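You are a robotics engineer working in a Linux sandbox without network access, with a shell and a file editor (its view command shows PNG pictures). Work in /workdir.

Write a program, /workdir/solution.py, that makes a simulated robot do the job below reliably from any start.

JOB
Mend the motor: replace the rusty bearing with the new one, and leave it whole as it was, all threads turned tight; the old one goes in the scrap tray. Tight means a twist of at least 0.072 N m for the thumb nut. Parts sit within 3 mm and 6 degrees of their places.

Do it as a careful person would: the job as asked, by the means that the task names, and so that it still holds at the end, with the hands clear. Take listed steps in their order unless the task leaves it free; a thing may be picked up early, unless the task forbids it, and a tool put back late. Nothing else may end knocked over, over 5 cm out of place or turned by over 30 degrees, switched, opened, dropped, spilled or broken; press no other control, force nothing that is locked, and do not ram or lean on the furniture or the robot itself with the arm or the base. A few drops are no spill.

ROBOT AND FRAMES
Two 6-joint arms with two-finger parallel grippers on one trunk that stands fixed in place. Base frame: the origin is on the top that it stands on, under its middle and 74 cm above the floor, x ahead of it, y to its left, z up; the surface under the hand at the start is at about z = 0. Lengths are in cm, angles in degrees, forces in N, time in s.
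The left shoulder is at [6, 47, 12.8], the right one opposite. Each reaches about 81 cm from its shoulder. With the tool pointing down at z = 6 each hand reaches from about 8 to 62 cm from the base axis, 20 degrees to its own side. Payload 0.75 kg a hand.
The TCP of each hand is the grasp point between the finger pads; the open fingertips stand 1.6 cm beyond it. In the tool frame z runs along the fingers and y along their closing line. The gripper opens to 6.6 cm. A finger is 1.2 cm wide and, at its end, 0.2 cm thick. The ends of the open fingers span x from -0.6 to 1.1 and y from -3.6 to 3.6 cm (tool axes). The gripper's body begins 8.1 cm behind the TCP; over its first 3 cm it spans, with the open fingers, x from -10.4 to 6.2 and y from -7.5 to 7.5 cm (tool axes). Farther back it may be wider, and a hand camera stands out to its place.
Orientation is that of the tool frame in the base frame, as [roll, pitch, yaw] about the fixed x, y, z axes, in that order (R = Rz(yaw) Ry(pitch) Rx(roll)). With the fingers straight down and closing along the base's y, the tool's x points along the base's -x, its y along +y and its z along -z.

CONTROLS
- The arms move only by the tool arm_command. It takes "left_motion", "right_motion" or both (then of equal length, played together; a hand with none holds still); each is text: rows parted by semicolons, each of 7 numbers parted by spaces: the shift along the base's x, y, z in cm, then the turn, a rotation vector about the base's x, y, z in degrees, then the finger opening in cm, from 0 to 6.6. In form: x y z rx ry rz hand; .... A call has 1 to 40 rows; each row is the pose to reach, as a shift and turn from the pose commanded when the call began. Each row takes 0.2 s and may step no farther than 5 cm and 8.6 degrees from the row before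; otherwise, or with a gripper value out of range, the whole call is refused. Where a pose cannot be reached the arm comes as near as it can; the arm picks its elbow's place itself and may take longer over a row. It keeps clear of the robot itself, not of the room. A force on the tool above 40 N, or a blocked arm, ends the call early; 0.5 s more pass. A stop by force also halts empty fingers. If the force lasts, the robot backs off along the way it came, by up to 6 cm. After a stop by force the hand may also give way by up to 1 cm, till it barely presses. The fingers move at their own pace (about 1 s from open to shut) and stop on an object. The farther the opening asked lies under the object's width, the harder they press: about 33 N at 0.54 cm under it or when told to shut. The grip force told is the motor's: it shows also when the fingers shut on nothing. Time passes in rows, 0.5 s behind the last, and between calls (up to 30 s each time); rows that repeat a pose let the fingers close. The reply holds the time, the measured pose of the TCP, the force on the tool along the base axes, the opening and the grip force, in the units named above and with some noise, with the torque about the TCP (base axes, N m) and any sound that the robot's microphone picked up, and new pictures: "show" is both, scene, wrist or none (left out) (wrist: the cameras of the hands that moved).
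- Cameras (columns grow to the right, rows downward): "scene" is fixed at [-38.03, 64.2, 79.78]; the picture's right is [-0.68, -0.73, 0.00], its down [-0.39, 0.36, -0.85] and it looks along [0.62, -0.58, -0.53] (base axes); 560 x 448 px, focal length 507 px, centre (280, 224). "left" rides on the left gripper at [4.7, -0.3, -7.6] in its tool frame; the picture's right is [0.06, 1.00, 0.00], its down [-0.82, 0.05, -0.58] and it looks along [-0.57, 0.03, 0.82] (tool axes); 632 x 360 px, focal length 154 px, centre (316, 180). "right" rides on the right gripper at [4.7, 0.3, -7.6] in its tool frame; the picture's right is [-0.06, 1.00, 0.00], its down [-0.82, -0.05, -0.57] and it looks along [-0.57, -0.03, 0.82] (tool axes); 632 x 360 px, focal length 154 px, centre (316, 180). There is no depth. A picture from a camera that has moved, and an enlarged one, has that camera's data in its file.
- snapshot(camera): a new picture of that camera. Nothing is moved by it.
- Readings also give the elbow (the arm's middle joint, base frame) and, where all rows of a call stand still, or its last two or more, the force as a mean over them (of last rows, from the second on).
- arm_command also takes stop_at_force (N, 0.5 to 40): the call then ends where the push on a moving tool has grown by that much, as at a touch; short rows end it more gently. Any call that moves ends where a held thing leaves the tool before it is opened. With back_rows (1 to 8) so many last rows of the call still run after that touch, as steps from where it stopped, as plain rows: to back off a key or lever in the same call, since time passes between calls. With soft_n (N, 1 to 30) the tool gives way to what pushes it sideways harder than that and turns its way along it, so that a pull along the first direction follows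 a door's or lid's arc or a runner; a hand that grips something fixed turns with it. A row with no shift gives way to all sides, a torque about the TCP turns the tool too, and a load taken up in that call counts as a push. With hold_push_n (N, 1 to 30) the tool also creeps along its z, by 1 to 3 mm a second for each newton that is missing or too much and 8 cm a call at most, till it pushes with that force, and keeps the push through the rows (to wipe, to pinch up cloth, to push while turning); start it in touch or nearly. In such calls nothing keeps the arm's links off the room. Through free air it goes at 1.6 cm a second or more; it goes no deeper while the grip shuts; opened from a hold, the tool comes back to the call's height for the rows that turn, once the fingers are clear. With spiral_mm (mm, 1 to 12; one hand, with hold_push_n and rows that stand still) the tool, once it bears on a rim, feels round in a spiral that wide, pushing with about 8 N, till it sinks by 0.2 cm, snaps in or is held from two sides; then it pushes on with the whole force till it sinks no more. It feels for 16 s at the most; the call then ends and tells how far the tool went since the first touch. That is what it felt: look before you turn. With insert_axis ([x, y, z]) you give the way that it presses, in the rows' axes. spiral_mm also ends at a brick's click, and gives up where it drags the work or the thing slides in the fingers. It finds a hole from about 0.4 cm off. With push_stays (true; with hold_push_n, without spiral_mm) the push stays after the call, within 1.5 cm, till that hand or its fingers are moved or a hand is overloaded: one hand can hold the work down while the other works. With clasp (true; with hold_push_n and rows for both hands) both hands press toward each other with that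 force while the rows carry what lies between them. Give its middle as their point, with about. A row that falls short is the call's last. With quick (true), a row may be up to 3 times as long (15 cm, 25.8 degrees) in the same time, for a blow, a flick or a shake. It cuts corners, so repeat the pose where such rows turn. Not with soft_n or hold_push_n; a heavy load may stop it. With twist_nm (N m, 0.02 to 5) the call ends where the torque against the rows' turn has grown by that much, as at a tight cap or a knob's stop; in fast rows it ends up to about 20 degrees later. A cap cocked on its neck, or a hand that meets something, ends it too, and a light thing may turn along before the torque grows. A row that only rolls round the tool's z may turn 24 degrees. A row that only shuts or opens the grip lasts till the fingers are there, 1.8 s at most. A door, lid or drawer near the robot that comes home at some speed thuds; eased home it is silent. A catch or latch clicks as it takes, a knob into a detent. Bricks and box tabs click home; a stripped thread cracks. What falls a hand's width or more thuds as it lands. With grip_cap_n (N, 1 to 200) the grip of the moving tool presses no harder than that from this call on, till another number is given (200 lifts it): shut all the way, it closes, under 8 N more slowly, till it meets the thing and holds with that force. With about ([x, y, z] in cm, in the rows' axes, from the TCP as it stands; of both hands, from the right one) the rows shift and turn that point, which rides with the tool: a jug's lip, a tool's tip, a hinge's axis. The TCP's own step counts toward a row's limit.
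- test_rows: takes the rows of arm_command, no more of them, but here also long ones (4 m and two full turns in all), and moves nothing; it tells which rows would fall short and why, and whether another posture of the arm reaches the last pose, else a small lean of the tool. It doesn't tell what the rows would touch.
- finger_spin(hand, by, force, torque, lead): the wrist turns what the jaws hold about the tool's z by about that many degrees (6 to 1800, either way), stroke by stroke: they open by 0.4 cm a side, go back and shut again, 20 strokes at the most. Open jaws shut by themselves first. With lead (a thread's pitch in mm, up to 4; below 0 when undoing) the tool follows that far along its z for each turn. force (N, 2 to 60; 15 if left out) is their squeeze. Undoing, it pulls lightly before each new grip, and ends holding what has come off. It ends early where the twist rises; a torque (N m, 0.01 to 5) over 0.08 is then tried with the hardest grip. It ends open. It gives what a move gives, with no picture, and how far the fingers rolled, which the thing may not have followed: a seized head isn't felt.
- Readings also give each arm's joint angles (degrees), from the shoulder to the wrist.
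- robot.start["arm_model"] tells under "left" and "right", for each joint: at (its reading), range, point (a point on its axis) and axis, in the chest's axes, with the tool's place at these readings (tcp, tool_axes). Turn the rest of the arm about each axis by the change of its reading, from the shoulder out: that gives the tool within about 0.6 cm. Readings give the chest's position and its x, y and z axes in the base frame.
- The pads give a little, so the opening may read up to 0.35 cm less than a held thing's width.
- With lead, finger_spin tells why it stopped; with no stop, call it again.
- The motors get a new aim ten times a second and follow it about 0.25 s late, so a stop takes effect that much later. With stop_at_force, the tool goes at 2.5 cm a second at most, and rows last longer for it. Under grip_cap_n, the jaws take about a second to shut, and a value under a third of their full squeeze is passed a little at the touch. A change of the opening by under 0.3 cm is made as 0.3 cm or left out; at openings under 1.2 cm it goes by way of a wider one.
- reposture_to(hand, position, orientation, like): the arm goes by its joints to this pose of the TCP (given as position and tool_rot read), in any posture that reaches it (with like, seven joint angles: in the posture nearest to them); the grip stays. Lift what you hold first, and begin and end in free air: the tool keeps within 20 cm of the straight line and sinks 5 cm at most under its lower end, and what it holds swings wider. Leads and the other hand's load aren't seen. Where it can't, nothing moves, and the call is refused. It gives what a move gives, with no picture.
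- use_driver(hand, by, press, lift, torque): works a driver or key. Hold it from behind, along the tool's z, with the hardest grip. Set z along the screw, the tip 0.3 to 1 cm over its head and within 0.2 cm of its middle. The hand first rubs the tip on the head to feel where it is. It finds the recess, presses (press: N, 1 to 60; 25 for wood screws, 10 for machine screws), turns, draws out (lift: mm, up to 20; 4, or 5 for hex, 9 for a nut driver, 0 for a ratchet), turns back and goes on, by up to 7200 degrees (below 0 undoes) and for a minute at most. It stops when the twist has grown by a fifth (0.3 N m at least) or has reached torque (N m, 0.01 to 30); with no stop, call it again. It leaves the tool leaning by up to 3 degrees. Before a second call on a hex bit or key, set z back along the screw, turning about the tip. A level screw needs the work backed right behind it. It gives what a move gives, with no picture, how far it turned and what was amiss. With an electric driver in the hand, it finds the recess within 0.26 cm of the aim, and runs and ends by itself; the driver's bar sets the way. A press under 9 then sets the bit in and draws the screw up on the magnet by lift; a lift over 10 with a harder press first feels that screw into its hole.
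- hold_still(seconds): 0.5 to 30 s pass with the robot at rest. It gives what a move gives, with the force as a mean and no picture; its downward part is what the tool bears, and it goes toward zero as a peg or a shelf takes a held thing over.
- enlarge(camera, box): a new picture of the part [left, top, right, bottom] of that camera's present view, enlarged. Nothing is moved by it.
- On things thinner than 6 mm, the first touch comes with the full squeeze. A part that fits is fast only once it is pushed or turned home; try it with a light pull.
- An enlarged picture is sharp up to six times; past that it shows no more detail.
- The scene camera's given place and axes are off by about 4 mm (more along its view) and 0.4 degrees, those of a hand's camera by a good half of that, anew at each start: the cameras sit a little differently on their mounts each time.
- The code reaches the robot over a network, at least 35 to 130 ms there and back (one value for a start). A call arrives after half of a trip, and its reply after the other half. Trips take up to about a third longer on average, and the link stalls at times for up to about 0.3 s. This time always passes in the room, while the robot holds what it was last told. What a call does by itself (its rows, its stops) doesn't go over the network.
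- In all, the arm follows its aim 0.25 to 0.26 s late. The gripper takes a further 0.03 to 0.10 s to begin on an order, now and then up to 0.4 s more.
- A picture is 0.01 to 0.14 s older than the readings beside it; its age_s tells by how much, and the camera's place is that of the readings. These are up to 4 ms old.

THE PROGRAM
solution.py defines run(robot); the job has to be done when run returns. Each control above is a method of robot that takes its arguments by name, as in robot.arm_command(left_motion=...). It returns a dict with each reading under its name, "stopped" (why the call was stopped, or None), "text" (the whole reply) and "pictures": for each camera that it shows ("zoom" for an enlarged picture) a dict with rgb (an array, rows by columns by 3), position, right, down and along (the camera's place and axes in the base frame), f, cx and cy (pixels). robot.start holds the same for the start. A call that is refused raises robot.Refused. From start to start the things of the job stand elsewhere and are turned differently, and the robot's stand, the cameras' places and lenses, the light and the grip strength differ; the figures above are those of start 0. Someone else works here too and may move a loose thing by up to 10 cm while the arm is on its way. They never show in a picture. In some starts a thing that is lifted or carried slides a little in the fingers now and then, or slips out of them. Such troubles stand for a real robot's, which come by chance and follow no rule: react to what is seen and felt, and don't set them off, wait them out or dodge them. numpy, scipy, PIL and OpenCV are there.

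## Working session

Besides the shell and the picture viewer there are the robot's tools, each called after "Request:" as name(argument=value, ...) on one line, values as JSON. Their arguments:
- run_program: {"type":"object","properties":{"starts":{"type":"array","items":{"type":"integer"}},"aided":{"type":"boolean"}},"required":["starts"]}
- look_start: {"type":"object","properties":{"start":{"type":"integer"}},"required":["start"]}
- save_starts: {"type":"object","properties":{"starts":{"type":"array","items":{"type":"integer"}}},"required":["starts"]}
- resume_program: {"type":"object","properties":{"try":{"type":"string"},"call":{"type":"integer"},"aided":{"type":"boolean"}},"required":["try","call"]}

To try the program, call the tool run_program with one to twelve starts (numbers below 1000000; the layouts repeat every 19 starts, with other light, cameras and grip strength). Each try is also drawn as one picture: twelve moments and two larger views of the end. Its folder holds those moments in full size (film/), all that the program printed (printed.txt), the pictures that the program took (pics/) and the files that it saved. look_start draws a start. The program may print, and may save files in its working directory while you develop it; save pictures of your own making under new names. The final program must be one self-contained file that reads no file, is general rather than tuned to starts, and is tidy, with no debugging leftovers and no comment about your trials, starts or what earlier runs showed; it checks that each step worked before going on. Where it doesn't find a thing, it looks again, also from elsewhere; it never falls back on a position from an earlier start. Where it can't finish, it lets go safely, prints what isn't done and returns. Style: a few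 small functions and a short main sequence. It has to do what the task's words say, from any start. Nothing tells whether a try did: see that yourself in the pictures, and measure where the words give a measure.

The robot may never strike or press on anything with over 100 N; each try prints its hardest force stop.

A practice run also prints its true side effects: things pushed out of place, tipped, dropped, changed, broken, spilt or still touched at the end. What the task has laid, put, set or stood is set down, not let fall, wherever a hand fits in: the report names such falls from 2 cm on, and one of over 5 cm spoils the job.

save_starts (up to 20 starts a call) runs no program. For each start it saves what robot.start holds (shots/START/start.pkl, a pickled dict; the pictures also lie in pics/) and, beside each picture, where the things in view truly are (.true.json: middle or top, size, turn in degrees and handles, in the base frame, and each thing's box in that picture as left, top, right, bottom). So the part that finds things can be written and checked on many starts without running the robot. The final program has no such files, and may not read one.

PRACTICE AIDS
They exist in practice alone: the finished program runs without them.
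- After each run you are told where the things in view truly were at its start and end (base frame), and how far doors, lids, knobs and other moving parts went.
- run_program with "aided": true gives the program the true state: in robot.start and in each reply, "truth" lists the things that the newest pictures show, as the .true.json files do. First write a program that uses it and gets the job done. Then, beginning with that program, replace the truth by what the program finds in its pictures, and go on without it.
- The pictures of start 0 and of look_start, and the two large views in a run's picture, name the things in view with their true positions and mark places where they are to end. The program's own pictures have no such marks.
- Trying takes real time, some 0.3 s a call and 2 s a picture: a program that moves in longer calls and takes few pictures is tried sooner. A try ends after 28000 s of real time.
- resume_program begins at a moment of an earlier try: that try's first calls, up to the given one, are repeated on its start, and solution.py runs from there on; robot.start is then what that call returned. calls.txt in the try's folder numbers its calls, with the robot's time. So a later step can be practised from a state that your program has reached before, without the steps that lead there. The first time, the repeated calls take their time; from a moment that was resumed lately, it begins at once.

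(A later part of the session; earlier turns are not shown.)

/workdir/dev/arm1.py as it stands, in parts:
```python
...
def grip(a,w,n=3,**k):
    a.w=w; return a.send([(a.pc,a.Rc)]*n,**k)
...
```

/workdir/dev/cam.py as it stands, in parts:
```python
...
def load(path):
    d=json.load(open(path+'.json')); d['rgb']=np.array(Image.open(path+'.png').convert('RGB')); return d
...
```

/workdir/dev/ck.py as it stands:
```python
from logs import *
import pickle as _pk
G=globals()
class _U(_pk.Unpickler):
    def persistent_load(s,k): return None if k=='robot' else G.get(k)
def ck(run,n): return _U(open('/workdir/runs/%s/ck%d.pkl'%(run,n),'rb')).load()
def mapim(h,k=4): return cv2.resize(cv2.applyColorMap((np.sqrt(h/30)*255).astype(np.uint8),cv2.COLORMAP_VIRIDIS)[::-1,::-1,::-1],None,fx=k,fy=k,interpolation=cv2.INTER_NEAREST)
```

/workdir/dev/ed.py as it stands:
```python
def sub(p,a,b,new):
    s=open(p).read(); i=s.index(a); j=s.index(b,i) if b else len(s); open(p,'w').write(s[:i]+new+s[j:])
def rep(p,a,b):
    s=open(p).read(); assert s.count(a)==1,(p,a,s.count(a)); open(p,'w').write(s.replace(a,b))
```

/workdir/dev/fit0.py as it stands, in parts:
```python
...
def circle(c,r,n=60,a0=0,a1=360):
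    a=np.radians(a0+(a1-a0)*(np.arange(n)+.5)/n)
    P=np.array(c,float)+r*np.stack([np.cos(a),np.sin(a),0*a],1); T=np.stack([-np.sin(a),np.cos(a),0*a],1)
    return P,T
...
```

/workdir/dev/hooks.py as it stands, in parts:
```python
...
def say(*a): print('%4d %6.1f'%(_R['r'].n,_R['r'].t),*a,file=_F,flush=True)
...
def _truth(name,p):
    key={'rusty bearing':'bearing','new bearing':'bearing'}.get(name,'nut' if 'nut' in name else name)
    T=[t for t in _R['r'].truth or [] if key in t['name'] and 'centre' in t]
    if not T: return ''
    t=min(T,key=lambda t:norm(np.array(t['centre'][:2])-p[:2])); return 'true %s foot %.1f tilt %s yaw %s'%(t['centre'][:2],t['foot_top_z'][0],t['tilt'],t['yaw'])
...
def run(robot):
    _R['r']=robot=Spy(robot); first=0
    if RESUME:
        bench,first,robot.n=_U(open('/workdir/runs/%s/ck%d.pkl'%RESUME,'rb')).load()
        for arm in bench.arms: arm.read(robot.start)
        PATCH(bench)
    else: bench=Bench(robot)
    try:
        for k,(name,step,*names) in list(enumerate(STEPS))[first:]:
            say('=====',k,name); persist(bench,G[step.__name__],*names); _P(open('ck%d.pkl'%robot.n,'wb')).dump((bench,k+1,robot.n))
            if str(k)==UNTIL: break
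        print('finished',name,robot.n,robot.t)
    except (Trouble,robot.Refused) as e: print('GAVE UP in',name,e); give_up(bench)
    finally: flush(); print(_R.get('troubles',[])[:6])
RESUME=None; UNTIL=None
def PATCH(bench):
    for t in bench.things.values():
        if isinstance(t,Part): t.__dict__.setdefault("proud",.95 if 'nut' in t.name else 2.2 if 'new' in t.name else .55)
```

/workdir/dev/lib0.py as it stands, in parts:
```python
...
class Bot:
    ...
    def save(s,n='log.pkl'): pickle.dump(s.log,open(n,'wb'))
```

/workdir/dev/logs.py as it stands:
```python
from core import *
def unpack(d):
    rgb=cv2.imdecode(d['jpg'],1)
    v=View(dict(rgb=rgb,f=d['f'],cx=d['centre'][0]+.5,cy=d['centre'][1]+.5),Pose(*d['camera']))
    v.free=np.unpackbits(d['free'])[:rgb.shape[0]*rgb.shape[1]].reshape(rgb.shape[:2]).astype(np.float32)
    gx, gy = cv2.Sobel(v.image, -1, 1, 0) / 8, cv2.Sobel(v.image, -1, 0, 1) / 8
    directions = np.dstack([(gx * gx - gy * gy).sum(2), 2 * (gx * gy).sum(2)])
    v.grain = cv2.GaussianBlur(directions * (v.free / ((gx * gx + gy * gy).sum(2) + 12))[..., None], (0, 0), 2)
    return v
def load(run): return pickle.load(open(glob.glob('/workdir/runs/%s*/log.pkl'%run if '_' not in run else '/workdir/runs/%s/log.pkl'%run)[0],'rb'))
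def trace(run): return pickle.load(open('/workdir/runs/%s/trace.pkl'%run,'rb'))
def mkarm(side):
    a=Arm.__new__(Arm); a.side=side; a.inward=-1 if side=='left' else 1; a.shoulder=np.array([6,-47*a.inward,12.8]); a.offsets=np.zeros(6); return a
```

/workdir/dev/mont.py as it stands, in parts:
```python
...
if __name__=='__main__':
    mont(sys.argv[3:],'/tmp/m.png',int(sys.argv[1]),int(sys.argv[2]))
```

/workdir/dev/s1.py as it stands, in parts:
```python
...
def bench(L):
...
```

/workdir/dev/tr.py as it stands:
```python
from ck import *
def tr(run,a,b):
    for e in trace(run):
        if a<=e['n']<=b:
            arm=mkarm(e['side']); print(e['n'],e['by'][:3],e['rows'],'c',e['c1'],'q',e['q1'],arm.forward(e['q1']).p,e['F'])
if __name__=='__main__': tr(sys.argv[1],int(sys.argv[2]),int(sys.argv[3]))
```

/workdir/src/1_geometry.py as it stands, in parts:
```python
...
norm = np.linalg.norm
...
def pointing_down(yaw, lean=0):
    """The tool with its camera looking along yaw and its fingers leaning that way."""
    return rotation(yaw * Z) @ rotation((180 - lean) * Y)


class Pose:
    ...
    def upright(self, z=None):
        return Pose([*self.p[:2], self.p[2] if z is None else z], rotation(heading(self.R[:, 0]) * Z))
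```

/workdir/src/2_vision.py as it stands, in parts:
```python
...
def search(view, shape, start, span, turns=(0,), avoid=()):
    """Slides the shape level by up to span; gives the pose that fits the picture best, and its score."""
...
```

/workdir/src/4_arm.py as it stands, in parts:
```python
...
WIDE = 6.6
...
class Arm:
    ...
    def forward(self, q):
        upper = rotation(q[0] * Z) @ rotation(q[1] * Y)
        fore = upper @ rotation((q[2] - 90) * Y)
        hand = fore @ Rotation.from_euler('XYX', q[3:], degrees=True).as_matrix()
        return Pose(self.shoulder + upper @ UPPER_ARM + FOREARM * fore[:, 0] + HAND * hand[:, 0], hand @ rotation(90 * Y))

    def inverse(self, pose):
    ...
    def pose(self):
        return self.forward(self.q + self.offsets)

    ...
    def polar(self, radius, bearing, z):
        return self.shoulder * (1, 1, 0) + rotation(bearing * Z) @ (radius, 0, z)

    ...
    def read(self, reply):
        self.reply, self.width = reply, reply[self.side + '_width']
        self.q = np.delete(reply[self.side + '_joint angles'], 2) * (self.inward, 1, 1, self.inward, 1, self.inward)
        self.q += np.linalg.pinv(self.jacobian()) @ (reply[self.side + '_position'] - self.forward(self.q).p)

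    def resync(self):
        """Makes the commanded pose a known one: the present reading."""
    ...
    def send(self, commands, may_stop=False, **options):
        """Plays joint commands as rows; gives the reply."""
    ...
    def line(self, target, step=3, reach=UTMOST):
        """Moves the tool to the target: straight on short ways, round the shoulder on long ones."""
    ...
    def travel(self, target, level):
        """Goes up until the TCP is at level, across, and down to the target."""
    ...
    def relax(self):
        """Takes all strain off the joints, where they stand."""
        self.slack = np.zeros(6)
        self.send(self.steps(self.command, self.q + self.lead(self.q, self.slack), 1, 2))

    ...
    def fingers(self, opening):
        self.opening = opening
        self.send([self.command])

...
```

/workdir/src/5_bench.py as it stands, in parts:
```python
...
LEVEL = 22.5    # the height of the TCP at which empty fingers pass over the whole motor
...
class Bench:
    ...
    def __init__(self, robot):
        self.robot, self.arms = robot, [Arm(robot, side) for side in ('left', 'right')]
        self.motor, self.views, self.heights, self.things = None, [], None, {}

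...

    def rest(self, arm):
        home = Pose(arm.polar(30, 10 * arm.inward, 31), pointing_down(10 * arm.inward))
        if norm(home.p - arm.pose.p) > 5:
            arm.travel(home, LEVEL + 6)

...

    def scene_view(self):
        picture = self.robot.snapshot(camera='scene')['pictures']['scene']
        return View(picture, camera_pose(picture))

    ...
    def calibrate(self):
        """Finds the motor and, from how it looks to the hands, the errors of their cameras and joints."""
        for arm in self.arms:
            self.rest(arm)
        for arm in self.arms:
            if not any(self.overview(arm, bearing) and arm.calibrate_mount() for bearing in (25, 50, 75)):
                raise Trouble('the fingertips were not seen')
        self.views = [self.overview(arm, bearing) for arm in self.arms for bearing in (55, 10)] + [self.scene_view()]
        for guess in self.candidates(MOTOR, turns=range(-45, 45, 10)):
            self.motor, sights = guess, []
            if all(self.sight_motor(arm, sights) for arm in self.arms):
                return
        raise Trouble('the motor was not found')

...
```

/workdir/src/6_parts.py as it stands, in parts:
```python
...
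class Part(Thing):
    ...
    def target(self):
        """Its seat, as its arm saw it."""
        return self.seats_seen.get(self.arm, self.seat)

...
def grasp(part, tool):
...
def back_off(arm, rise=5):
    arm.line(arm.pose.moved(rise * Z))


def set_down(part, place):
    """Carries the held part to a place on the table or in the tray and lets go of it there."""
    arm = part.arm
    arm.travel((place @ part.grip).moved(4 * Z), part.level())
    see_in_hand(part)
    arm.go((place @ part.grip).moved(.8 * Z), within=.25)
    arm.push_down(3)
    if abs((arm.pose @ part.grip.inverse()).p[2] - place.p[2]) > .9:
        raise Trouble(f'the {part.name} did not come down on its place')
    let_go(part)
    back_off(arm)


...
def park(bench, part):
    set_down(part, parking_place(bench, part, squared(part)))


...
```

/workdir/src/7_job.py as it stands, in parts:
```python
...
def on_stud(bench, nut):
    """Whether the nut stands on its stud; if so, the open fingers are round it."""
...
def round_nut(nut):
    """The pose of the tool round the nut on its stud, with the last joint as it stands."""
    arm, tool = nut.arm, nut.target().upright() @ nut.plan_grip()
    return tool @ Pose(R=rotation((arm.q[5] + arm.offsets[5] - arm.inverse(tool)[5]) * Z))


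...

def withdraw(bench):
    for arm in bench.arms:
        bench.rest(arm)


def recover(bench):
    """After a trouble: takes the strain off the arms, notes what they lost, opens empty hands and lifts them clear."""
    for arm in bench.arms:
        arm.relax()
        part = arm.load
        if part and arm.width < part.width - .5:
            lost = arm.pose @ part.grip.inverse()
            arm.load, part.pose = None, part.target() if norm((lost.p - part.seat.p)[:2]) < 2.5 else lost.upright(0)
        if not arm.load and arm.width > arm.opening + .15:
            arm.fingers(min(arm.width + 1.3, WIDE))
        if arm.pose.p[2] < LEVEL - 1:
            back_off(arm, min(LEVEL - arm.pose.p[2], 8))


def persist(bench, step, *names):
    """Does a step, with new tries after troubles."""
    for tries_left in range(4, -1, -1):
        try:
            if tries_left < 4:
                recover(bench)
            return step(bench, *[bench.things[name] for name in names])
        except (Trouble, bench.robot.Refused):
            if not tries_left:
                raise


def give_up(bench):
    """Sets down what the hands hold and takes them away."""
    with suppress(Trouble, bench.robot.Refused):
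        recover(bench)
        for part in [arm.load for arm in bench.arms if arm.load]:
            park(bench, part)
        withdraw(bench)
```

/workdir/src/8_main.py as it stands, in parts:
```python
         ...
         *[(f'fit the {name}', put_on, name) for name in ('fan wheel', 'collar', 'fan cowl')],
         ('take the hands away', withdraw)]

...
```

```bash
cd /workdir/dev && cat > a_.py <<'E'
from ck import *
L=load('047_start31')
for e in L:
    if e['n'] in (760,780): print([t for t in e['truth'] if 'nut' in t['name']][:1])
E
python3 a_.py; python3 tr.py 047_start31 736 780 | sed 's/  */ /g; s/\[ /[/g' | cut -c1-175; echo; python3 tr.py 047_start27 455 493 | sed 's/  */ /g; s/\[ /[/g'| cut -c1-175; sed -n '773,777p' ../runs/047_start31/calls.txt | cut -c1-300
```

```text
[{'name': 'thumb nut', 'centre': [40.4, -1.0, 12.5], 'size': [1.7, 1.7, 1.8], 'yaw': -47.0, 'tilt': 0, 'foot_top_z': [11.6, 13.4]}]
[{'name': 'thumb nut', 'centre': [40.4, -1.0, 12.5], 'size': [1.7, 1.7, 1.8], 'yaw': -35.0, 'tilt': 0, 'foot_top_z': [11.6, 13.4]}]
736 ['relax', 'stroke', '<genexpr>'] 2 c [52.44 42.21 40.18 1.41 89.06 159.2 ] q [52.43 43.47 40.31 1.41 89.23 159.5 ] [40.49 -1.35 13.91] [1.7, 2.7, -0.2]
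737 ['fingers', 'stroke', '<genexpr>'] 1 c [52.44 42.21 40.18 1.41 89.06 159.2 ] q [52.44 43.36 40.53 1.61 89.06 159.5 ] [40.43 -1.31 13.9 ] [1.4, 2.8, 1.1]
738 ['roll', 'new', 'stroke'] 14 c [52.44 42.21 40.18 1.41 89.06 -160. ] q [52.41 43.41 40.48 1.6 89.18 -159.4 ] [40.44 -1.35 13.88] [-8.7, -10.2, -3.5]
739 ['follow', 'go', 'new'] 1 c [52.27 42.21 40.18 1.41 88.75 -160. ] q [52.38 43.39 40.46 1.59 89.06 -159.9 ] [40.49 -1.33 13.92] [-0.4, -0.3, 1.1]
740 ['fingers', 'grasp', 'new'] 1 c [52.27 42.21 40.18 1.41 88.75 -160. ] q [52.29 43.37 40.52 1.5 88.84 -159.9 ] [40.63 -1.36 13.91] [5.8, 8.3, 5.5]
743 ['roll', 'new', 'stroke'] 14 c [52.59 43.19 40.93 1.1 89.75 21.6 ] q [52.59 43.18 40.94 1.1 89.76 21.6 ] [40.23 -1.62 13.82] [-7.5, -7.8, -0.2]
744 ['relax', 'stroke', '<genexpr>'] 2 c [52.59 42.03 40.59 1.1 89.76 21.6 ] q [52.6 43.18 40.95 1.1 89.77 21.6 ] [40.22 -1.62 13.82] [0.5, 1.4, 0.4]
745 ['fingers', 'stroke', '<genexpr>'] 1 c [52.59 42.03 40.59 1.1 89.76 21.6 ] q [52.58 43.16 41.03 1.09 89.55 21.5 ] [40.27 -1.59 13.8 ] [6.6, 7.1, 3.6]
746 ['follow', 'go', 'new'] 1 c [52.59 42.03 40.59 1.1 88.76 21.6 ] q [52.6 43.21 41.3 1.1 88.9 21.5 ] [40.34 -1.46 13.62] [2.7, 2.8, 2.4]
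747 ['follow', 'go', 'new'] 1 c [52.59 42.03 39.8 1.1 88.76 21.6 ] q [52.59 43.21 41.31 1.1 88.5 21.5 ] [40.43 -1.36 13.63] [-2.7, -2.9, -2.6]
748 ['follow', 'go', 'new'] 1 c [52.59 42.03 39.17 1.1 88.76 21.6 ] q [52.58 43.23 40.26 1.09 88.54 21.5 ] [40.61 -1.13 14.21] [-6.0, -8.1, -5.2]
749 ['roll', 'new', 'stroke'] 8 c [52.59 42.03 39.17 1.1 88.76 -160. ] q [52.62 43.2 39.71 0.91 88.82 -159.6 ] [40.67 -1.1 14.54] [0.3, -0.5, -0.1]
750 ['follow', 'line', 'go'] 1 c [52.37 43.36 40.13 1.37 89.21 -160. ] q [52.59 43.54 40.29 1. 88.92 -159.7 ] [40.55 -1.25 13.86] [0.0, -0.6, 2.2]
751 ['follow', 'go', 'new'] 1 c [52.32 43.36 40.13 1.37 89.36 -160. ] q [52.6 43.61 40.34 1. 88.94 -159.7 ] [40.53 -1.26 13.76] [-0.3, 0.2, 1.7]
752 ['fingers', 'grasp', 'new'] 1 c [52.32 43.36 40.13 1.37 89.36 -160. ] q [52.43 44.24 39.89 1.31 89.76 -159.8 ] [40.49 -1.41 13.36] [-11.3, -13.0, 0.3]
755 ['roll', 'new', 'stroke'] 14 c [52.42 44.19 40.13 1.31 89.44 -153.8 ] q [52.41 44.19 40.14 1.3 89.45 -153.9 ] [40.53 -1.4 13.28] [4.9, 8.4, 1.9]
756 ['relax', 'stroke', '<genexpr>'] 2 c [52.41 43.04 39.79 1.3 89.45 -153.9 ] q [52.44 44.22 40.1 1.21 89.49 -153.9 ] [40.53 -1.4 13.27] [7.2, 9.1, 10.0]
757 ['fingers', 'stroke', '<genexpr>'] 1 c [52.41 43.04 39.79 1.3 89.45 -153.9 ] q [52.44 44.11 40.31 1.41 89.3 -153.9 ] [40.48 -1.36 13.27] [3.5, 3.8, 2.4]
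758 ['roll', 'new', 'do_up'] 7 c [52.41 43.04 39.79 1.3 89.45 0. ] q [52.42 44.2 39.89 1.31 89.7 -0.9 ] [40.51 -1.4 13.4 ] [-6.8, -9.4, -3.7]
759 ['follow', 'line', 'close_in'] 1 c [52.41 37.46 46.46 1.13 83.8 0.47] q [52.43 41. 45.48 1.11 84.78 0.4 ] [40.54 -1.46 13.64] [11.9, 16.5, 3.5]
761 ['follow', 'line', 'back_off'] 1 c [52.41 40.56 39.03 1.13 89.84 0.45] q [52.41 40.9 40.14 1.1 89.23 0.4 ] [40.56 -1.48 16.57] [-9.2, -13.0, -5.2]
762 ['relax', 'recover', 'persist'] 1 c [-11.19 -9.74 84.33 0.11 100.56 -2.5 ] q [-11.42 -8.89 84.55 0.19 100.66 -2.5 ] [36.98 40.81 30.86] [4.4, -0.2, 2.6]
763 ['relax', 'recover', 'persist'] 1 c [52.41 39.75 39.79 1.1 89.23 0.4 ] q [52.39 40.92 39.38 1.1 89.96 0.4 ] [40.54 -1.53 16.95] [-10.8, -13.2, -5.1]
764 ['follow', 'line', 'back_off'] 2 c [52.41 35.09 37.18 1.1 89.5 0.4 ] q [52.4 37.76 38.12 1.1 89.39 0.4 ] [40.63 -1.41 20.88] [0.8, 1.0, -5.0]
765 ['follow', 'line', 'travel'] 2 c [52.55 34.28 49.49 1.14 79.58 -0.67] q [52.52 34.75 49.74 1.21 79.77 -0.6 ] [40.52 -1.3 17.72] [-6.0, -9.4, -3.5]
767 ['follow', 'line', 'close_in'] 3 c [52.43 43.36 38.89 0.95 89.92 -0.14] q [52.53 43.42 40.09 1.01 89.27 -0.2 ] [40.56 -1.34 14.08] [-11.5, -15.5, -4.7]
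769 ['roll', 'new', 'stroke'] 7 c [52.43 43.36 38.89 0.95 89.92 -160. ] q [52.45 44. 39.65 0.92 89.65 -159.3 ] [40.65 -1.4 13.73] [4.4, 5.2, 3.7]
770 ['follow', 'go', 'new'] 1 c [52.62 43.36 38.89 0.95 89.92 -160. ] q [52.45 44.02 39.62 0.92 89.71 -159.9 ] [40.64 -1.41 13.72] [-9.6, -12.9, -5.5]
771 ['follow', 'go', 'new'] 1 c [52.71 43.36 38.89 0.95 89.92 -160. ] q [52.58 44. 39.45 0.89 89.86 -159.9 ] [40.54 -1.34 13.83] [-10.3, -14.4, -5.6]
772 ['fingers', 'grasp', 'new'] 1 c [52.71 43.36 38.89 0.95 89.92 -160. ] q [52.55 44.05 39.41 0.82 89.88 -160. ] [40.59 -1.37 13.81] [-6.2, -9.7, 0.6]
775 ['roll', 'new', 'stroke'] 14 c [52.46 44.19 39.12 0.59 89.13 -153.9 ] q [52.49 44.19 39.12 0.5 89.13 -154. ] [40.94 -1.2 13.86] [3.4, 4.7, -0.2]
776 ['relax', 'stroke', '<genexpr>'] 2 c [52.49 43.03 38.77 0.5 89.13 -154. ] q [52.49 44.4 38.73 0.5 89.44 -153.9 ] [40.94 -1.19 13.86] [3.3, 6.8, 11.2]
777 ['fingers', 'stroke', '<genexpr>'] 1 c [52.49 43.03 38.77 0.5 89.13 -154. ] q [52.55 44.26 39. 0.52 89.22 -153.9 ] [40.89 -1.16 13.85] [-2.5, -3.0, -1.8]
778 ['roll', 'new', 'do_up'] 7 c [52.49 43.03 38.77 0.5 89.13 0. ] q [52.53 44.32 39.17 0.51 89.15 -0.7 ] [40.89 -1.19 13.7 ] [-7.8, -10.3, -4.3]
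779 ['follow', 'line', 'close_in'] 1 c [52.29 41.43 39.39 1.18 89.8 0.33] q [52.53 44.28 39.5 0.81 89.52 0.1 ] [40.67 -1.3 13.54] [11.1, 15.8, 3.3]

455 ['relax', 'stroke', 'undo'] 2 c [66.49 30.31 60.56 -2.1 85.53 -159.2 ] q [66.53 30.41 62.6 -2.19 83.7 -159.6 ] [27.18 -0.13 14.16] [-0.2, 5.0, 15.2]
456 ['fingers', 'stroke', 'undo'] 1 c [66.49 30.31 60.56 -2.1 85.53 -159.2 ] q [66.55 30.39 63. -2.68 82.6 -159.3 ] [27.41 0.02 13.99] [2.0, 5.4, 4.9]
457 ['follow', 'line', 'go'] 1 c [65.65 33.03 57.04 0.25 89.96 -159.2 ] q [65.85 32.39 60.85 -0.72 86.25 -159.3 ] [27.19 -0.36 13.28] [-6.8, -14.3, -4.4]
458 ['follow', 'go', 'new'] 1 c [65.65 33.03 55.86 0.25 90.74 -159.2 ] q [65.85 32.61 59.21 -0.38 87.6 -159.3 ] [27.14 -0.18 13.94] [-6.8, -14.5, -4.5]
459 ['roll', 'new', 'stroke'] 14 c [65.65 33.03 55.86 0.25 90.74 160. ] q [65.73 34.13 57.79 1.11 87.58 158.3 ] [26.99 0.49 13.32] [6.2, 19.0, 7.6]
460 ['follow', 'line', 'go'] 1 c [65.93 29.48 58.5 -1.42 89.44 160. ] q [65.7 31.78 60.59 -0.9 86.5 159.4 ] [27.37 -0.44 13.96] [7.6, 16.9, 3.3]
461 ['follow', 'go', 'new'] 1 c [66.18 29.48 58.8 -1.42 88.64 160. ] q [65.71 31.61 60.96 -1. 86.04 159.4 ] [27.4 -0.43 13.92] [7.2, 16.0, 3.6]
462 ['follow', 'go', 'new'] 1 c [66.46 29.47 58.8 -1.42 88.21 160. ] q [66. 31.3 61.61 -1. 85.11 159.5 ] [27.19 -0.25 13.86] [7.6, 16.0, 2.9]
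463 ['follow', 'go', 'new'] 1 c [66.46 29.47 58.8 -1.42 87.96 160. ] q [66. 31.28 61.65 -1. 85.06 159.5 ] [27.19 -0.25 13.86] [3.4, 7.9, -0.5]
464 ['follow', 'go', 'new'] 1 c [66.46 29.47 58.8 -1.42 87.72 160. ] q [66. 31.29 61.64 -1. 85.04 159.5 ] [27.2 -0.24 13.86] [2.8, 6.3, -0.6]
465 ['follow', 'go', 'new'] 1 c [66.46 29.47 58.8 -1.42 87.5 160. ] q [66.02 31.33 61.6 -0.99 84.38 159.5 ] [27.28 -0.01 13.85] [7.0, 11.9, 1.2]
466 ['follow', 'go', 'new'] 1 c [66.46 29.47 58.8 -1.42 88.07 160. ] q [66.01 31.32 61.67 -1. 84.36 159.5 ] [27.28 -0.03 13.82] [7.1, 15.5, 2.2]
467 ['follow', 'go', 'new'] 1 c [66.46 29.47 58.8 -1.42 88.4 160. ] q [66. 31.31 61.7 -1. 84.79 159.5 ] [27.22 -0.18 13.81] [4.3, 9.8, -1.2]
468 ['fingers', 'grasp', 'new'] 1 c [66.46 29.47 58.8 -1.42 88.4 160. ] q [66.14 31.26 61.72 -0.99 84.83 159.5 ] [27.1 -0.15 13.84] [8.1, 16.4, 3.1]
469 ['roll', 'new', 'stroke'] 14 c [66.46 29.47 58.8 -1.42 88.4 -160. ] q [66.47 31.24 61.6 -2.01 84.98 -159.2 ] [27.15 -0.18 13.93] [7.3, 17.4, 3.6]
470 ['relax', 'stroke', 'undo'] 2 c [66.47 30.17 61.25 -2.01 84.98 -159.2 ] q [66.54 30.37 63.13 -2.19 83.14 -159.5 ] [27.17 -0.13 13.92] [-0.2, 4.5, 14.0]
471 ['fingers', 'stroke', 'undo'] 1 c [66.47 30.17 61.25 -2.01 84.98 -159.2 ] q [66.52 30.32 63.49 -2.59 82.08 -159.3 ] [27.4 0.02 13.8 ] [-0.3, -0.1, 1.0]
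472 ['follow', 'line', 'go'] 1 c [65.65 32.97 57.24 0.25 89.94 -159.2 ] q [65.71 32.89 59.92 -0.6 87.03 -159.3 ] [27.3 -0.32 13.32] [-6.3, -15.3, -4.5]
473 ['follow', 'go', 'new'] 1 c [66. 32.97 56.13 0.25 90.83 -159.2 ] q [65.73 33.04 58.79 -0.29 87.97 -159.4 ] [27.22 -0.18 13.77] [-6.0, -14.7, -4.7]
474 ['roll', 'new', 'stroke'] 14 c [66. 32.97 56.13 0.25 90.83 160. ] q [66. 33.97 58.1 0.9 87.62 158.5 ] [26.78 0.44 13.3 ] [2.7, 10.6, 7.0]
475 ['follow', 'line', 'go'] 1 c [65.61 29.58 58.46 -1.21 89.49 160. ] q [65.41 31.7 61.03 -0.6 86.43 159.3 ] [27.45 -0.63 13.8 ] [7.7, 16.7, 3.0]
476 ['follow', 'go', 'new'] 1 c [66.2 29.57 58.46 -1.21 88.68 160. ] q [65.6 31.56 61.09 -0.7 85.91 159.5 ] [27.39 -0.43 13.9 ] [6.0, 15.0, 2.2]
477 ['follow', 'go', 'new'] 1 c [66.47 29.56 58.46 -1.21 88.24 160. ] q [65.91 31.39 61.32 -0.69 85.32 159.5 ] [27.18 -0.21 13.93] [6.5, 14.2, 2.5]
478 ['fingers', 'grasp', 'new'] 1 c [66.47 29.56 58.46 -1.21 88.24 160. ] q [65.98 31.39 61.33 -0.71 85.23 159.5 ] [27.14 -0.16 13.93] [5.9, 13.7, 0.9]
479 ['roll', 'new', 'stroke'] 14 c [66.47 29.56 58.46 -1.21 88.24 -160. ] q [66.45 31. 61.07 -1.92 85.36 -159.3 ] [27.16 -0.12 14.42] [4.6, 10.7, 2.4]
480 ['relax', 'stroke', 'undo'] 2 c [66.45 29.93 60.72 -1.92 85.36 -159.3 ] q [66.52 30.31 63.22 -2.19 83.11 -159.6 ] [27.17 -0.16 13.93] [2.1, 8.7, 11.2]
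481 ['fingers', 'stroke', 'undo'] 1 c [66.45 29.93 60.72 -1.92 85.36 -159.3 ] q [66.53 30.29 63.78 -2.29 82.09 -159.5 ] [27.25 -0.04 13.66] [2.1, 8.7, 3.2]
482 ['follow', 'line', 'go'] 1 c [65.62 32.76 56.42 0.04 90.32 -159.3 ] q [65.81 31.97 60.47 -0.9 86.49 -159.5 ] [27.3 -0.35 13.86] [-7.4, -15.5, -4.0]
483 ['roll', 'new', 'stroke'] 14 c [65.62 32.76 56.42 0.04 90.32 160. ] q [65.7 33.62 58.71 1. 86.7 158.3 ] [27.03 0.43 13.3 ] [5.6, 16.7, 7.9]
484 ['follow', 'line', 'go'] 1 c [65.92 29.72 58.14 -1.52 89.89 160. ] q [65.53 31.89 60.62 -0.99 86.62 159.1 ] [27.51 -0.56 13.85] [7.5, 15.2, 2.2]
485 ['follow', 'go', 'new'] 1 c [66.35 29.71 58.14 -1.52 89.29 160. ] q [65.73 31.68 60.99 -1.09 86.4 159.3 ] [27.36 -0.56 13.84] [5.3, 10.4, 0.5]
486 ['follow', 'go', 'new'] 1 c [66.64 29.7 58.14 -1.52 88.53 160. ] q [66.04 31.59 61.22 -1.08 85.32 159.4 ] [27.22 -0.18 13.81] [6.4, 13.3, 2.1]
487 ['fingers', 'grasp', 'new'] 1 c [66.64 29.7 58.14 -1.52 88.53 160. ] q [66.15 31.45 61.51 -1.02 85.04 159.4 ] [27.1 -0.14 13.78] [7.0, 15.4, 2.6]
488 ['roll', 'new', 'stroke'] 14 c [66.64 29.7 58.14 -1.52 88.53 -160. ] q [66.69 30.92 60.64 -2.3 85.42 -159.4 ] [27.14 0.04 14.74] [6.3, 14.8, 7.9]
489 ['relax', 'stroke', 'undo'] 2 c [66.69 29.84 60.29 -2.3 85.42 -159.4 ] q [66.63 30.25 62.45 -2.59 82.42 -159.7 ] [27.42 0.31 14.43] [4.3, 13.8, 11.7]
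490 ['fingers', 'stroke', 'undo'] 1 c [66.69 29.84 60.29 -2.3 85.42 -159.4 ] q [66.64 30.24 62.51 -2.68 82.39 -159.6 ] [27.43 0.29 14.4 ] [-0.6, 1.8, 0.6]
491 ['roll', 'new', 'undo'] 7 c [66.69 29.84 60.29 -2.3 85.42 0. ] q [66.42 31.58 59.68 -2.49 85.99 -1.4 ] [27.49 0.07 14.65] [-4.5, -9.0, -1.2]
492 ['follow', 'line', 'back_off'] 1 c [66.69 30.8 56.12 -2.3 89.41 -0.29] q [66.31 32.44 56.36 -2.3 89.64 -0.8 ] [27.49 -0.02 15.61] [-6.8, -15.7, -4.7]
493 ['follow', 'line', 'travel'] 1 c [66.09 30.6 53.74 -0.33 92.22 2.62] q [65.91 32.65 53.27 -0.5 92.94 1.6 ] [27.19 -0.04 17.01] [-7.4, -15.2, -5.3]
773 1054.6 s arm_command
774 1055.7 s hold_still
775 1056.4 s reposture_to
776 1057.5 s arm_command
777 1058.8 s arm_command
```

```bash
cd /workdir/dev && grep -h REFUSED ../runs/047*/log.txt ../runs/045*/log.txt | cut -c1-250 | sed -E 's/^ *([0-9]+) +[0-9.]+/\1/' | head -20; grep -c REFUSED ../runs/047*/log.txt; cat > a_.py <<'E'
from ck import *
for run in sorted(glob.glob('/workdir/runs/04[57]*')):
    run=run.split('/')[-1]; out=''
    for side in ('left','right'):
        a=mkarm(side); T=[e for e in trace(run) if e['side']==side and e['by'][0]=='follow' and not e['stopped']]
        E=np.array([a.forward(e['q1']).p-a.forward(e['c1']).p for e in T])
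        out+=' '+side[0]+' '.join(str(np.round(np.median(c,0),1)) for c in np.array_split(E,3))
    print(run,out)
E
python3 a_.py | sed 's/  */ /g; s/\[ /[/g'
```

```text
../runs/047_start21/log.txt:0
../runs/047_start22/log.txt:0
../runs/047_start23/log.txt:0
../runs/047_start25/log.txt:0
../runs/047_start26/log.txt:0
../runs/047_start27/log.txt:0
../runs/047_start28/log.txt:0
../runs/047_start29/log.txt:0
../runs/047_start31/log.txt:0
../runs/047_start33/log.txt:0
../runs/047_start35/log.txt:0
../runs/047_start36/log.txt:0
045_start0 l[0. -0. -0.8] [-0. 0. -0.9] [0.2 -0. -1.1] r[0. -0.1 -0.7] [-0. -0. -0.7] [0.1 -0. -0.8]
045_start1 l[0. 0. -0.7] [-0. 0. -0.9] [-0. -0. -0.9] r[0. -0. -0.7] [-0.1 0. -1.6] [-0.2 -0.1 -1.1]
045_start13 l[0. 0.1 -0.8] [0. 0. -1.] [-0. -0. -1.] r[0.1 -0.1 -0.7] [-0. -0.1 -0.8] [-0.1 -0. -1.1]
045_start18 l[-0. -0. -0.8] [0. 0. -1.] [-0. -0. -0.9] r[0. 0. -0.6] [0. -0. -0.7] [-0.1 -0. -0.8]
045_start5 l[-0. 0. -0.8] [0. 0. -1.] [0. -0. -1.] r[0.1 0.1 -0.8] [-0.1 -0. -1.1] [-0. -0.1 -1. ]
045_start7 l[0. -0. -0.9] [-0. 0.1 -0.5] [0. 0. -0.8] r[0.1 0.1 -0.6] [-0. -0.1 -0.8] [-0. 0. -0.7]
047_start21 l[0. 0. -0.8] [-0. 0. -0.8] [0. 0. -0.8] r[0. -0. -0.8] [-0. -0. -1.] [-0.1 -0. -1.8]
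047_start22 l[0. 0. -0.8] [0. 0. -0.9] [0.1 -0.1 -2.1] r[0.1 -0. -0.8] [0. -0. -1.2] [-0. -0.1 -1.1]
047_start23 l[-0. 0. -0.8] [-0. 0. -0.9] [-0. -0. -1.6] r[0. -0. -0.9] [-0. 0. -1.] [-0.1 -0.1 -1. ]
047_start25 l[0. 0. -1.] [0.1 0. -1.2] [0. 0. -1.1] r[-0. -0. -0.8] [-0. 0. -1.] [-0.1 -0. -1.2]
047_start26 l[0. 0. -0.8] [-0. 0.1 -0.7] [0. 0. -0.7] r[0.1 -0.1 -0.7] [-0. -0. -0.6] [-0. -0.1 -1.1]
047_start27 l[0. -0. -0.8] [-0. 0.1 -1.1] [-0. -0. -0.6] r[0.2 -0. -1.5] [0.3 0.1 -1.5] [0. 0.1 -0.8]
047_start28 l[0. 0. -0.7] [-0. 0.1 -0.9] [-0. 0. -0.9] r[0.1 -0. -0.8] [0. 0. -1.4] [-0.1 -0. -1.1]
047_start29 l[0. 0. -0.8] [0. 0.1 -1.1] [0. 0. -1.] r[-0. -0. -0.9] [0. 0. -0.8] [-0. -0.1 -1. ]
047_start31 l[0. -0. -0.9] [0. -0.1 -1.5] [0. -0.1 -1.4] r[-0. -0. -0.8] [-0. -0. -1.1] [-0.1 -0.1 -1.1]
047_start33 l[0. 0. -0.8] [-0. 0. -0.8] [0. -0. -1.2] r[0. 0. -0.7] [-0. -0. -0.9] [-0. 0.1 -1.5]
047_start35 l[0. 0. -0.7] [0. 0. -0.8] [0.1 0. -0.9] r[0. 0. -0.6] [0. -0. -1.1] [-0.1 0.1 -2.3]
047_start36 l[-0. -0. -0.8] [-0. 0. -0.9] [-0. -0. -0.9] r[-0.3 -0.1 -0.8] [-0. -0.1 -1.1] [0. -0. -1.3]
```

```bash
cd /workdir/dev && cat > a_.py <<'E'
from ck import *
from PIL import Image
cases=[('047_start27','right'),('047_start35','right'),('047_start22','left'),('047_start31','left'),('047_start21','right')]
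im=np.full((200*len(cases),1500,3),255,np.uint8)
for k,(run,side) in enumerate(cases):
    a=mkarm(side); T=[e for e in trace(run) if e['side']==side]
    for z in (0,-1,-2): cv2.line(im,(0,k*200+40-z*45),(1500,k*200+40-z*45),(200,200,200))
    for i,e in enumerate(T):
        d=(a.forward(e['q1']).p-a.forward(e['c1']).p)[2]; x=int(i*1480/len(T))+10
        col={'roll':(255,0,0),'relax':(0,160,0),'fingers':(0,0,255),'strain':(255,0,255),'push_down':(255,160,0)}.get(e['by'][0],(0,0,0))
        cv2.circle(im,(x,int(k*200+40-d*45)),2,col,-1)
        if i%(len(T)//25)==0: cv2.putText(im,str(e['n']),(x,k*200+15),0,.4,(0,0,0))
Image.fromarray(im).save('/tmp/m.png')
E
python3 a_.py
```

```text
(no output)
```

View /tmp/m.png

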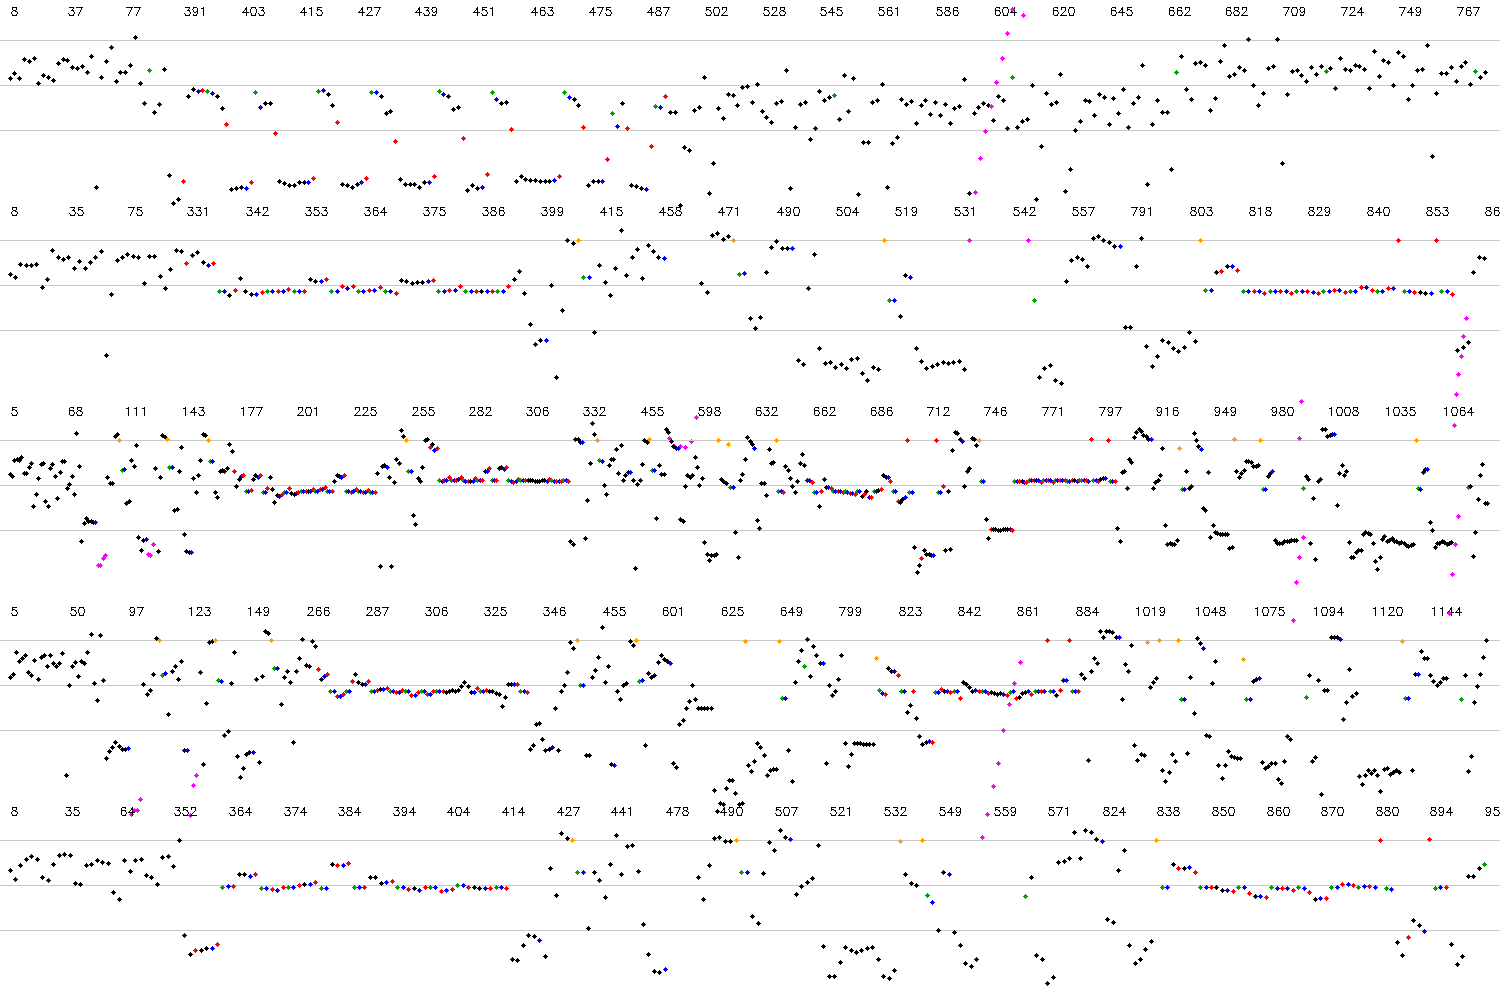

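```bash
cd /workdir && python3 - <<'E'
exec(open('dev/ed.py').read())
p='src/5_bench.py'
rep(p,"self.motor, self.views, self.heights, self.things = None, [], None, {}","self.active, self.motor, self.views, self.heights, self.things = self.arms[0], None, [], None, {}")
sub(p,"    def rest(self, arm):","    def scene_view",'''    def rest(self):
        """Takes the active arm out of the way."""
        arm = self.active
        home = Pose(arm.polar(30, 10 * arm.inward, 31), pointing_down(10 * arm.inward))
        if norm(home.p - arm.pose.p) > 5:
            arm.travel(home, LEVEL + 6)

    def use(self, arm):
        """Makes the arm the active one; a stop of the other may have changed its commanded pose."""
        if arm is not self.active:
            self.rest()
            self.active = arm
            arm.resync()
        return arm

''')
rep(p,'''        for arm in self.arms:
            self.rest(arm)
        for arm in self.arms:
            if not any''','''        for arm in reversed(self.arms):
            if not any''')
p='src/7_job.py'
sub(p,"def withdraw(","def persist(",'''def recover(bench):
    """After a trouble: takes the strain off the arm, notes what it lost, opens an empty hand and lifts it clear."""
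    arm, part = bench.active, bench.active.load
    arm.relax()
    if part and arm.width < part.width - .5:
        lost = arm.pose @ part.grip.inverse()
        arm.load, part.pose = None, part.target() if norm((lost.p - part.seat.p)[:2]) < 2.5 else lost.upright(0)
    if not arm.load and arm.width > arm.opening + .15:
        arm.fingers(min(arm.width + 1.3, WIDE))
    if arm.pose.p[2] < LEVEL - 1:
        back_off(arm, min(LEVEL - arm.pose.p[2], 8))


''')
rep(p,'''        for part in [arm.load for arm in bench.arms if arm.load]:
            park(bench, part)
        withdraw(bench)''','''        if bench.active.load:
            park(bench, bench.active.load)
        bench.rest()''')
rep('src/8_main.py',"withdraw)","Bench.rest)")
rep('dev/hooks.py',"G[step.__name__]","G.get(step.__name__,step)")
rep('dev/hooks.py',"def PATCH(bench):\n","def PATCH(bench):\n    bench.__dict__.setdefault('active',min(bench.arms,key=lambda a:a.pose.p[2]))\n")
E
cat > dev/x.py <<'E'
def undo(bench,nut):
    on_stud(bench,nut); arm=nut.arm; r=bench.robot
    def yaw():
        r.snapshot(camera=arm.side); return _truth(nut.name,nut.pose.p).split('yaw')[-1]
    grasp(nut,round_nut(nut)); a=arm.command[5]
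    for d in [1]*4+[-1]*6+[-4]*4+[-20]*3+[20,10,10]+[5]*18:
        a+=d; arm.send([np.r_[arm.command[:5],a]]*4); say('X','%.1f %.1f'%(a,arm.q[5]),arm.reply[arm.side+'_wrist_torque'][2],yaw(),'w%.2f'%arm.width,arm.pose.p)
    arm.relax(); arm.fingers(3); say('X',yaw())
E
ls runs/047_start33/ | grep ck | sort -V | head -6; cd dev; cat > a_.py <<'E'
import re,glob
for f in sorted(glob.glob('/workdir/runs/04[5-9]*/log.txt')):
    out=[]
    for sec in open(f).read().split('=====')[1:]:
        if 'do up' not in sec[:12]: continue
        L=[l for l in sec.split('\n') if 'look' in l and 'yaw' in l and re.search(r'foot 1[12]',l)]
        a=[l for l in L if ' 0.6 [' in l]; z=[l for l in L if 'foot 11.6' in l or 'foot 11.5' in l]
        if a and z: out.append(int((float(a[-1].split()[-1])-float(z[0].split()[-1])+180)%360-180))
    print(f.split('/')[-2],out,end='; ')
E
python3 a_.py
```

```text
ck85.pkl
ck111.pkl
ck137.pkl
ck164.pkl
ck169.pkl
ck263.pkl
045_start0 [32, 83]; 045_start1 [12, 27, 24]; 045_start13 [17, 16, 27]; 045_start18 [22, 11, 11]; 045_start5 [0, 13, 23]; 045_start7 []; 046_start0 [15]; 047_start21 [23, 23, 24]; 047_start22 [11, 4, 27]; 047_start23 [3, 5, 20]; 047_start25 [1, 22, 4]; 047_start26 [19, 6, 24]; 047_start27 []; 047_start28 [6, 22, 17]; 047_start29 [-2, 25, 5]; 047_start31 [15, 24, 28]; 047_start33 [-7, 23, 27]; 047_start35 [28, 23, 21]; 047_start36 [27, 5, 17]; 
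```

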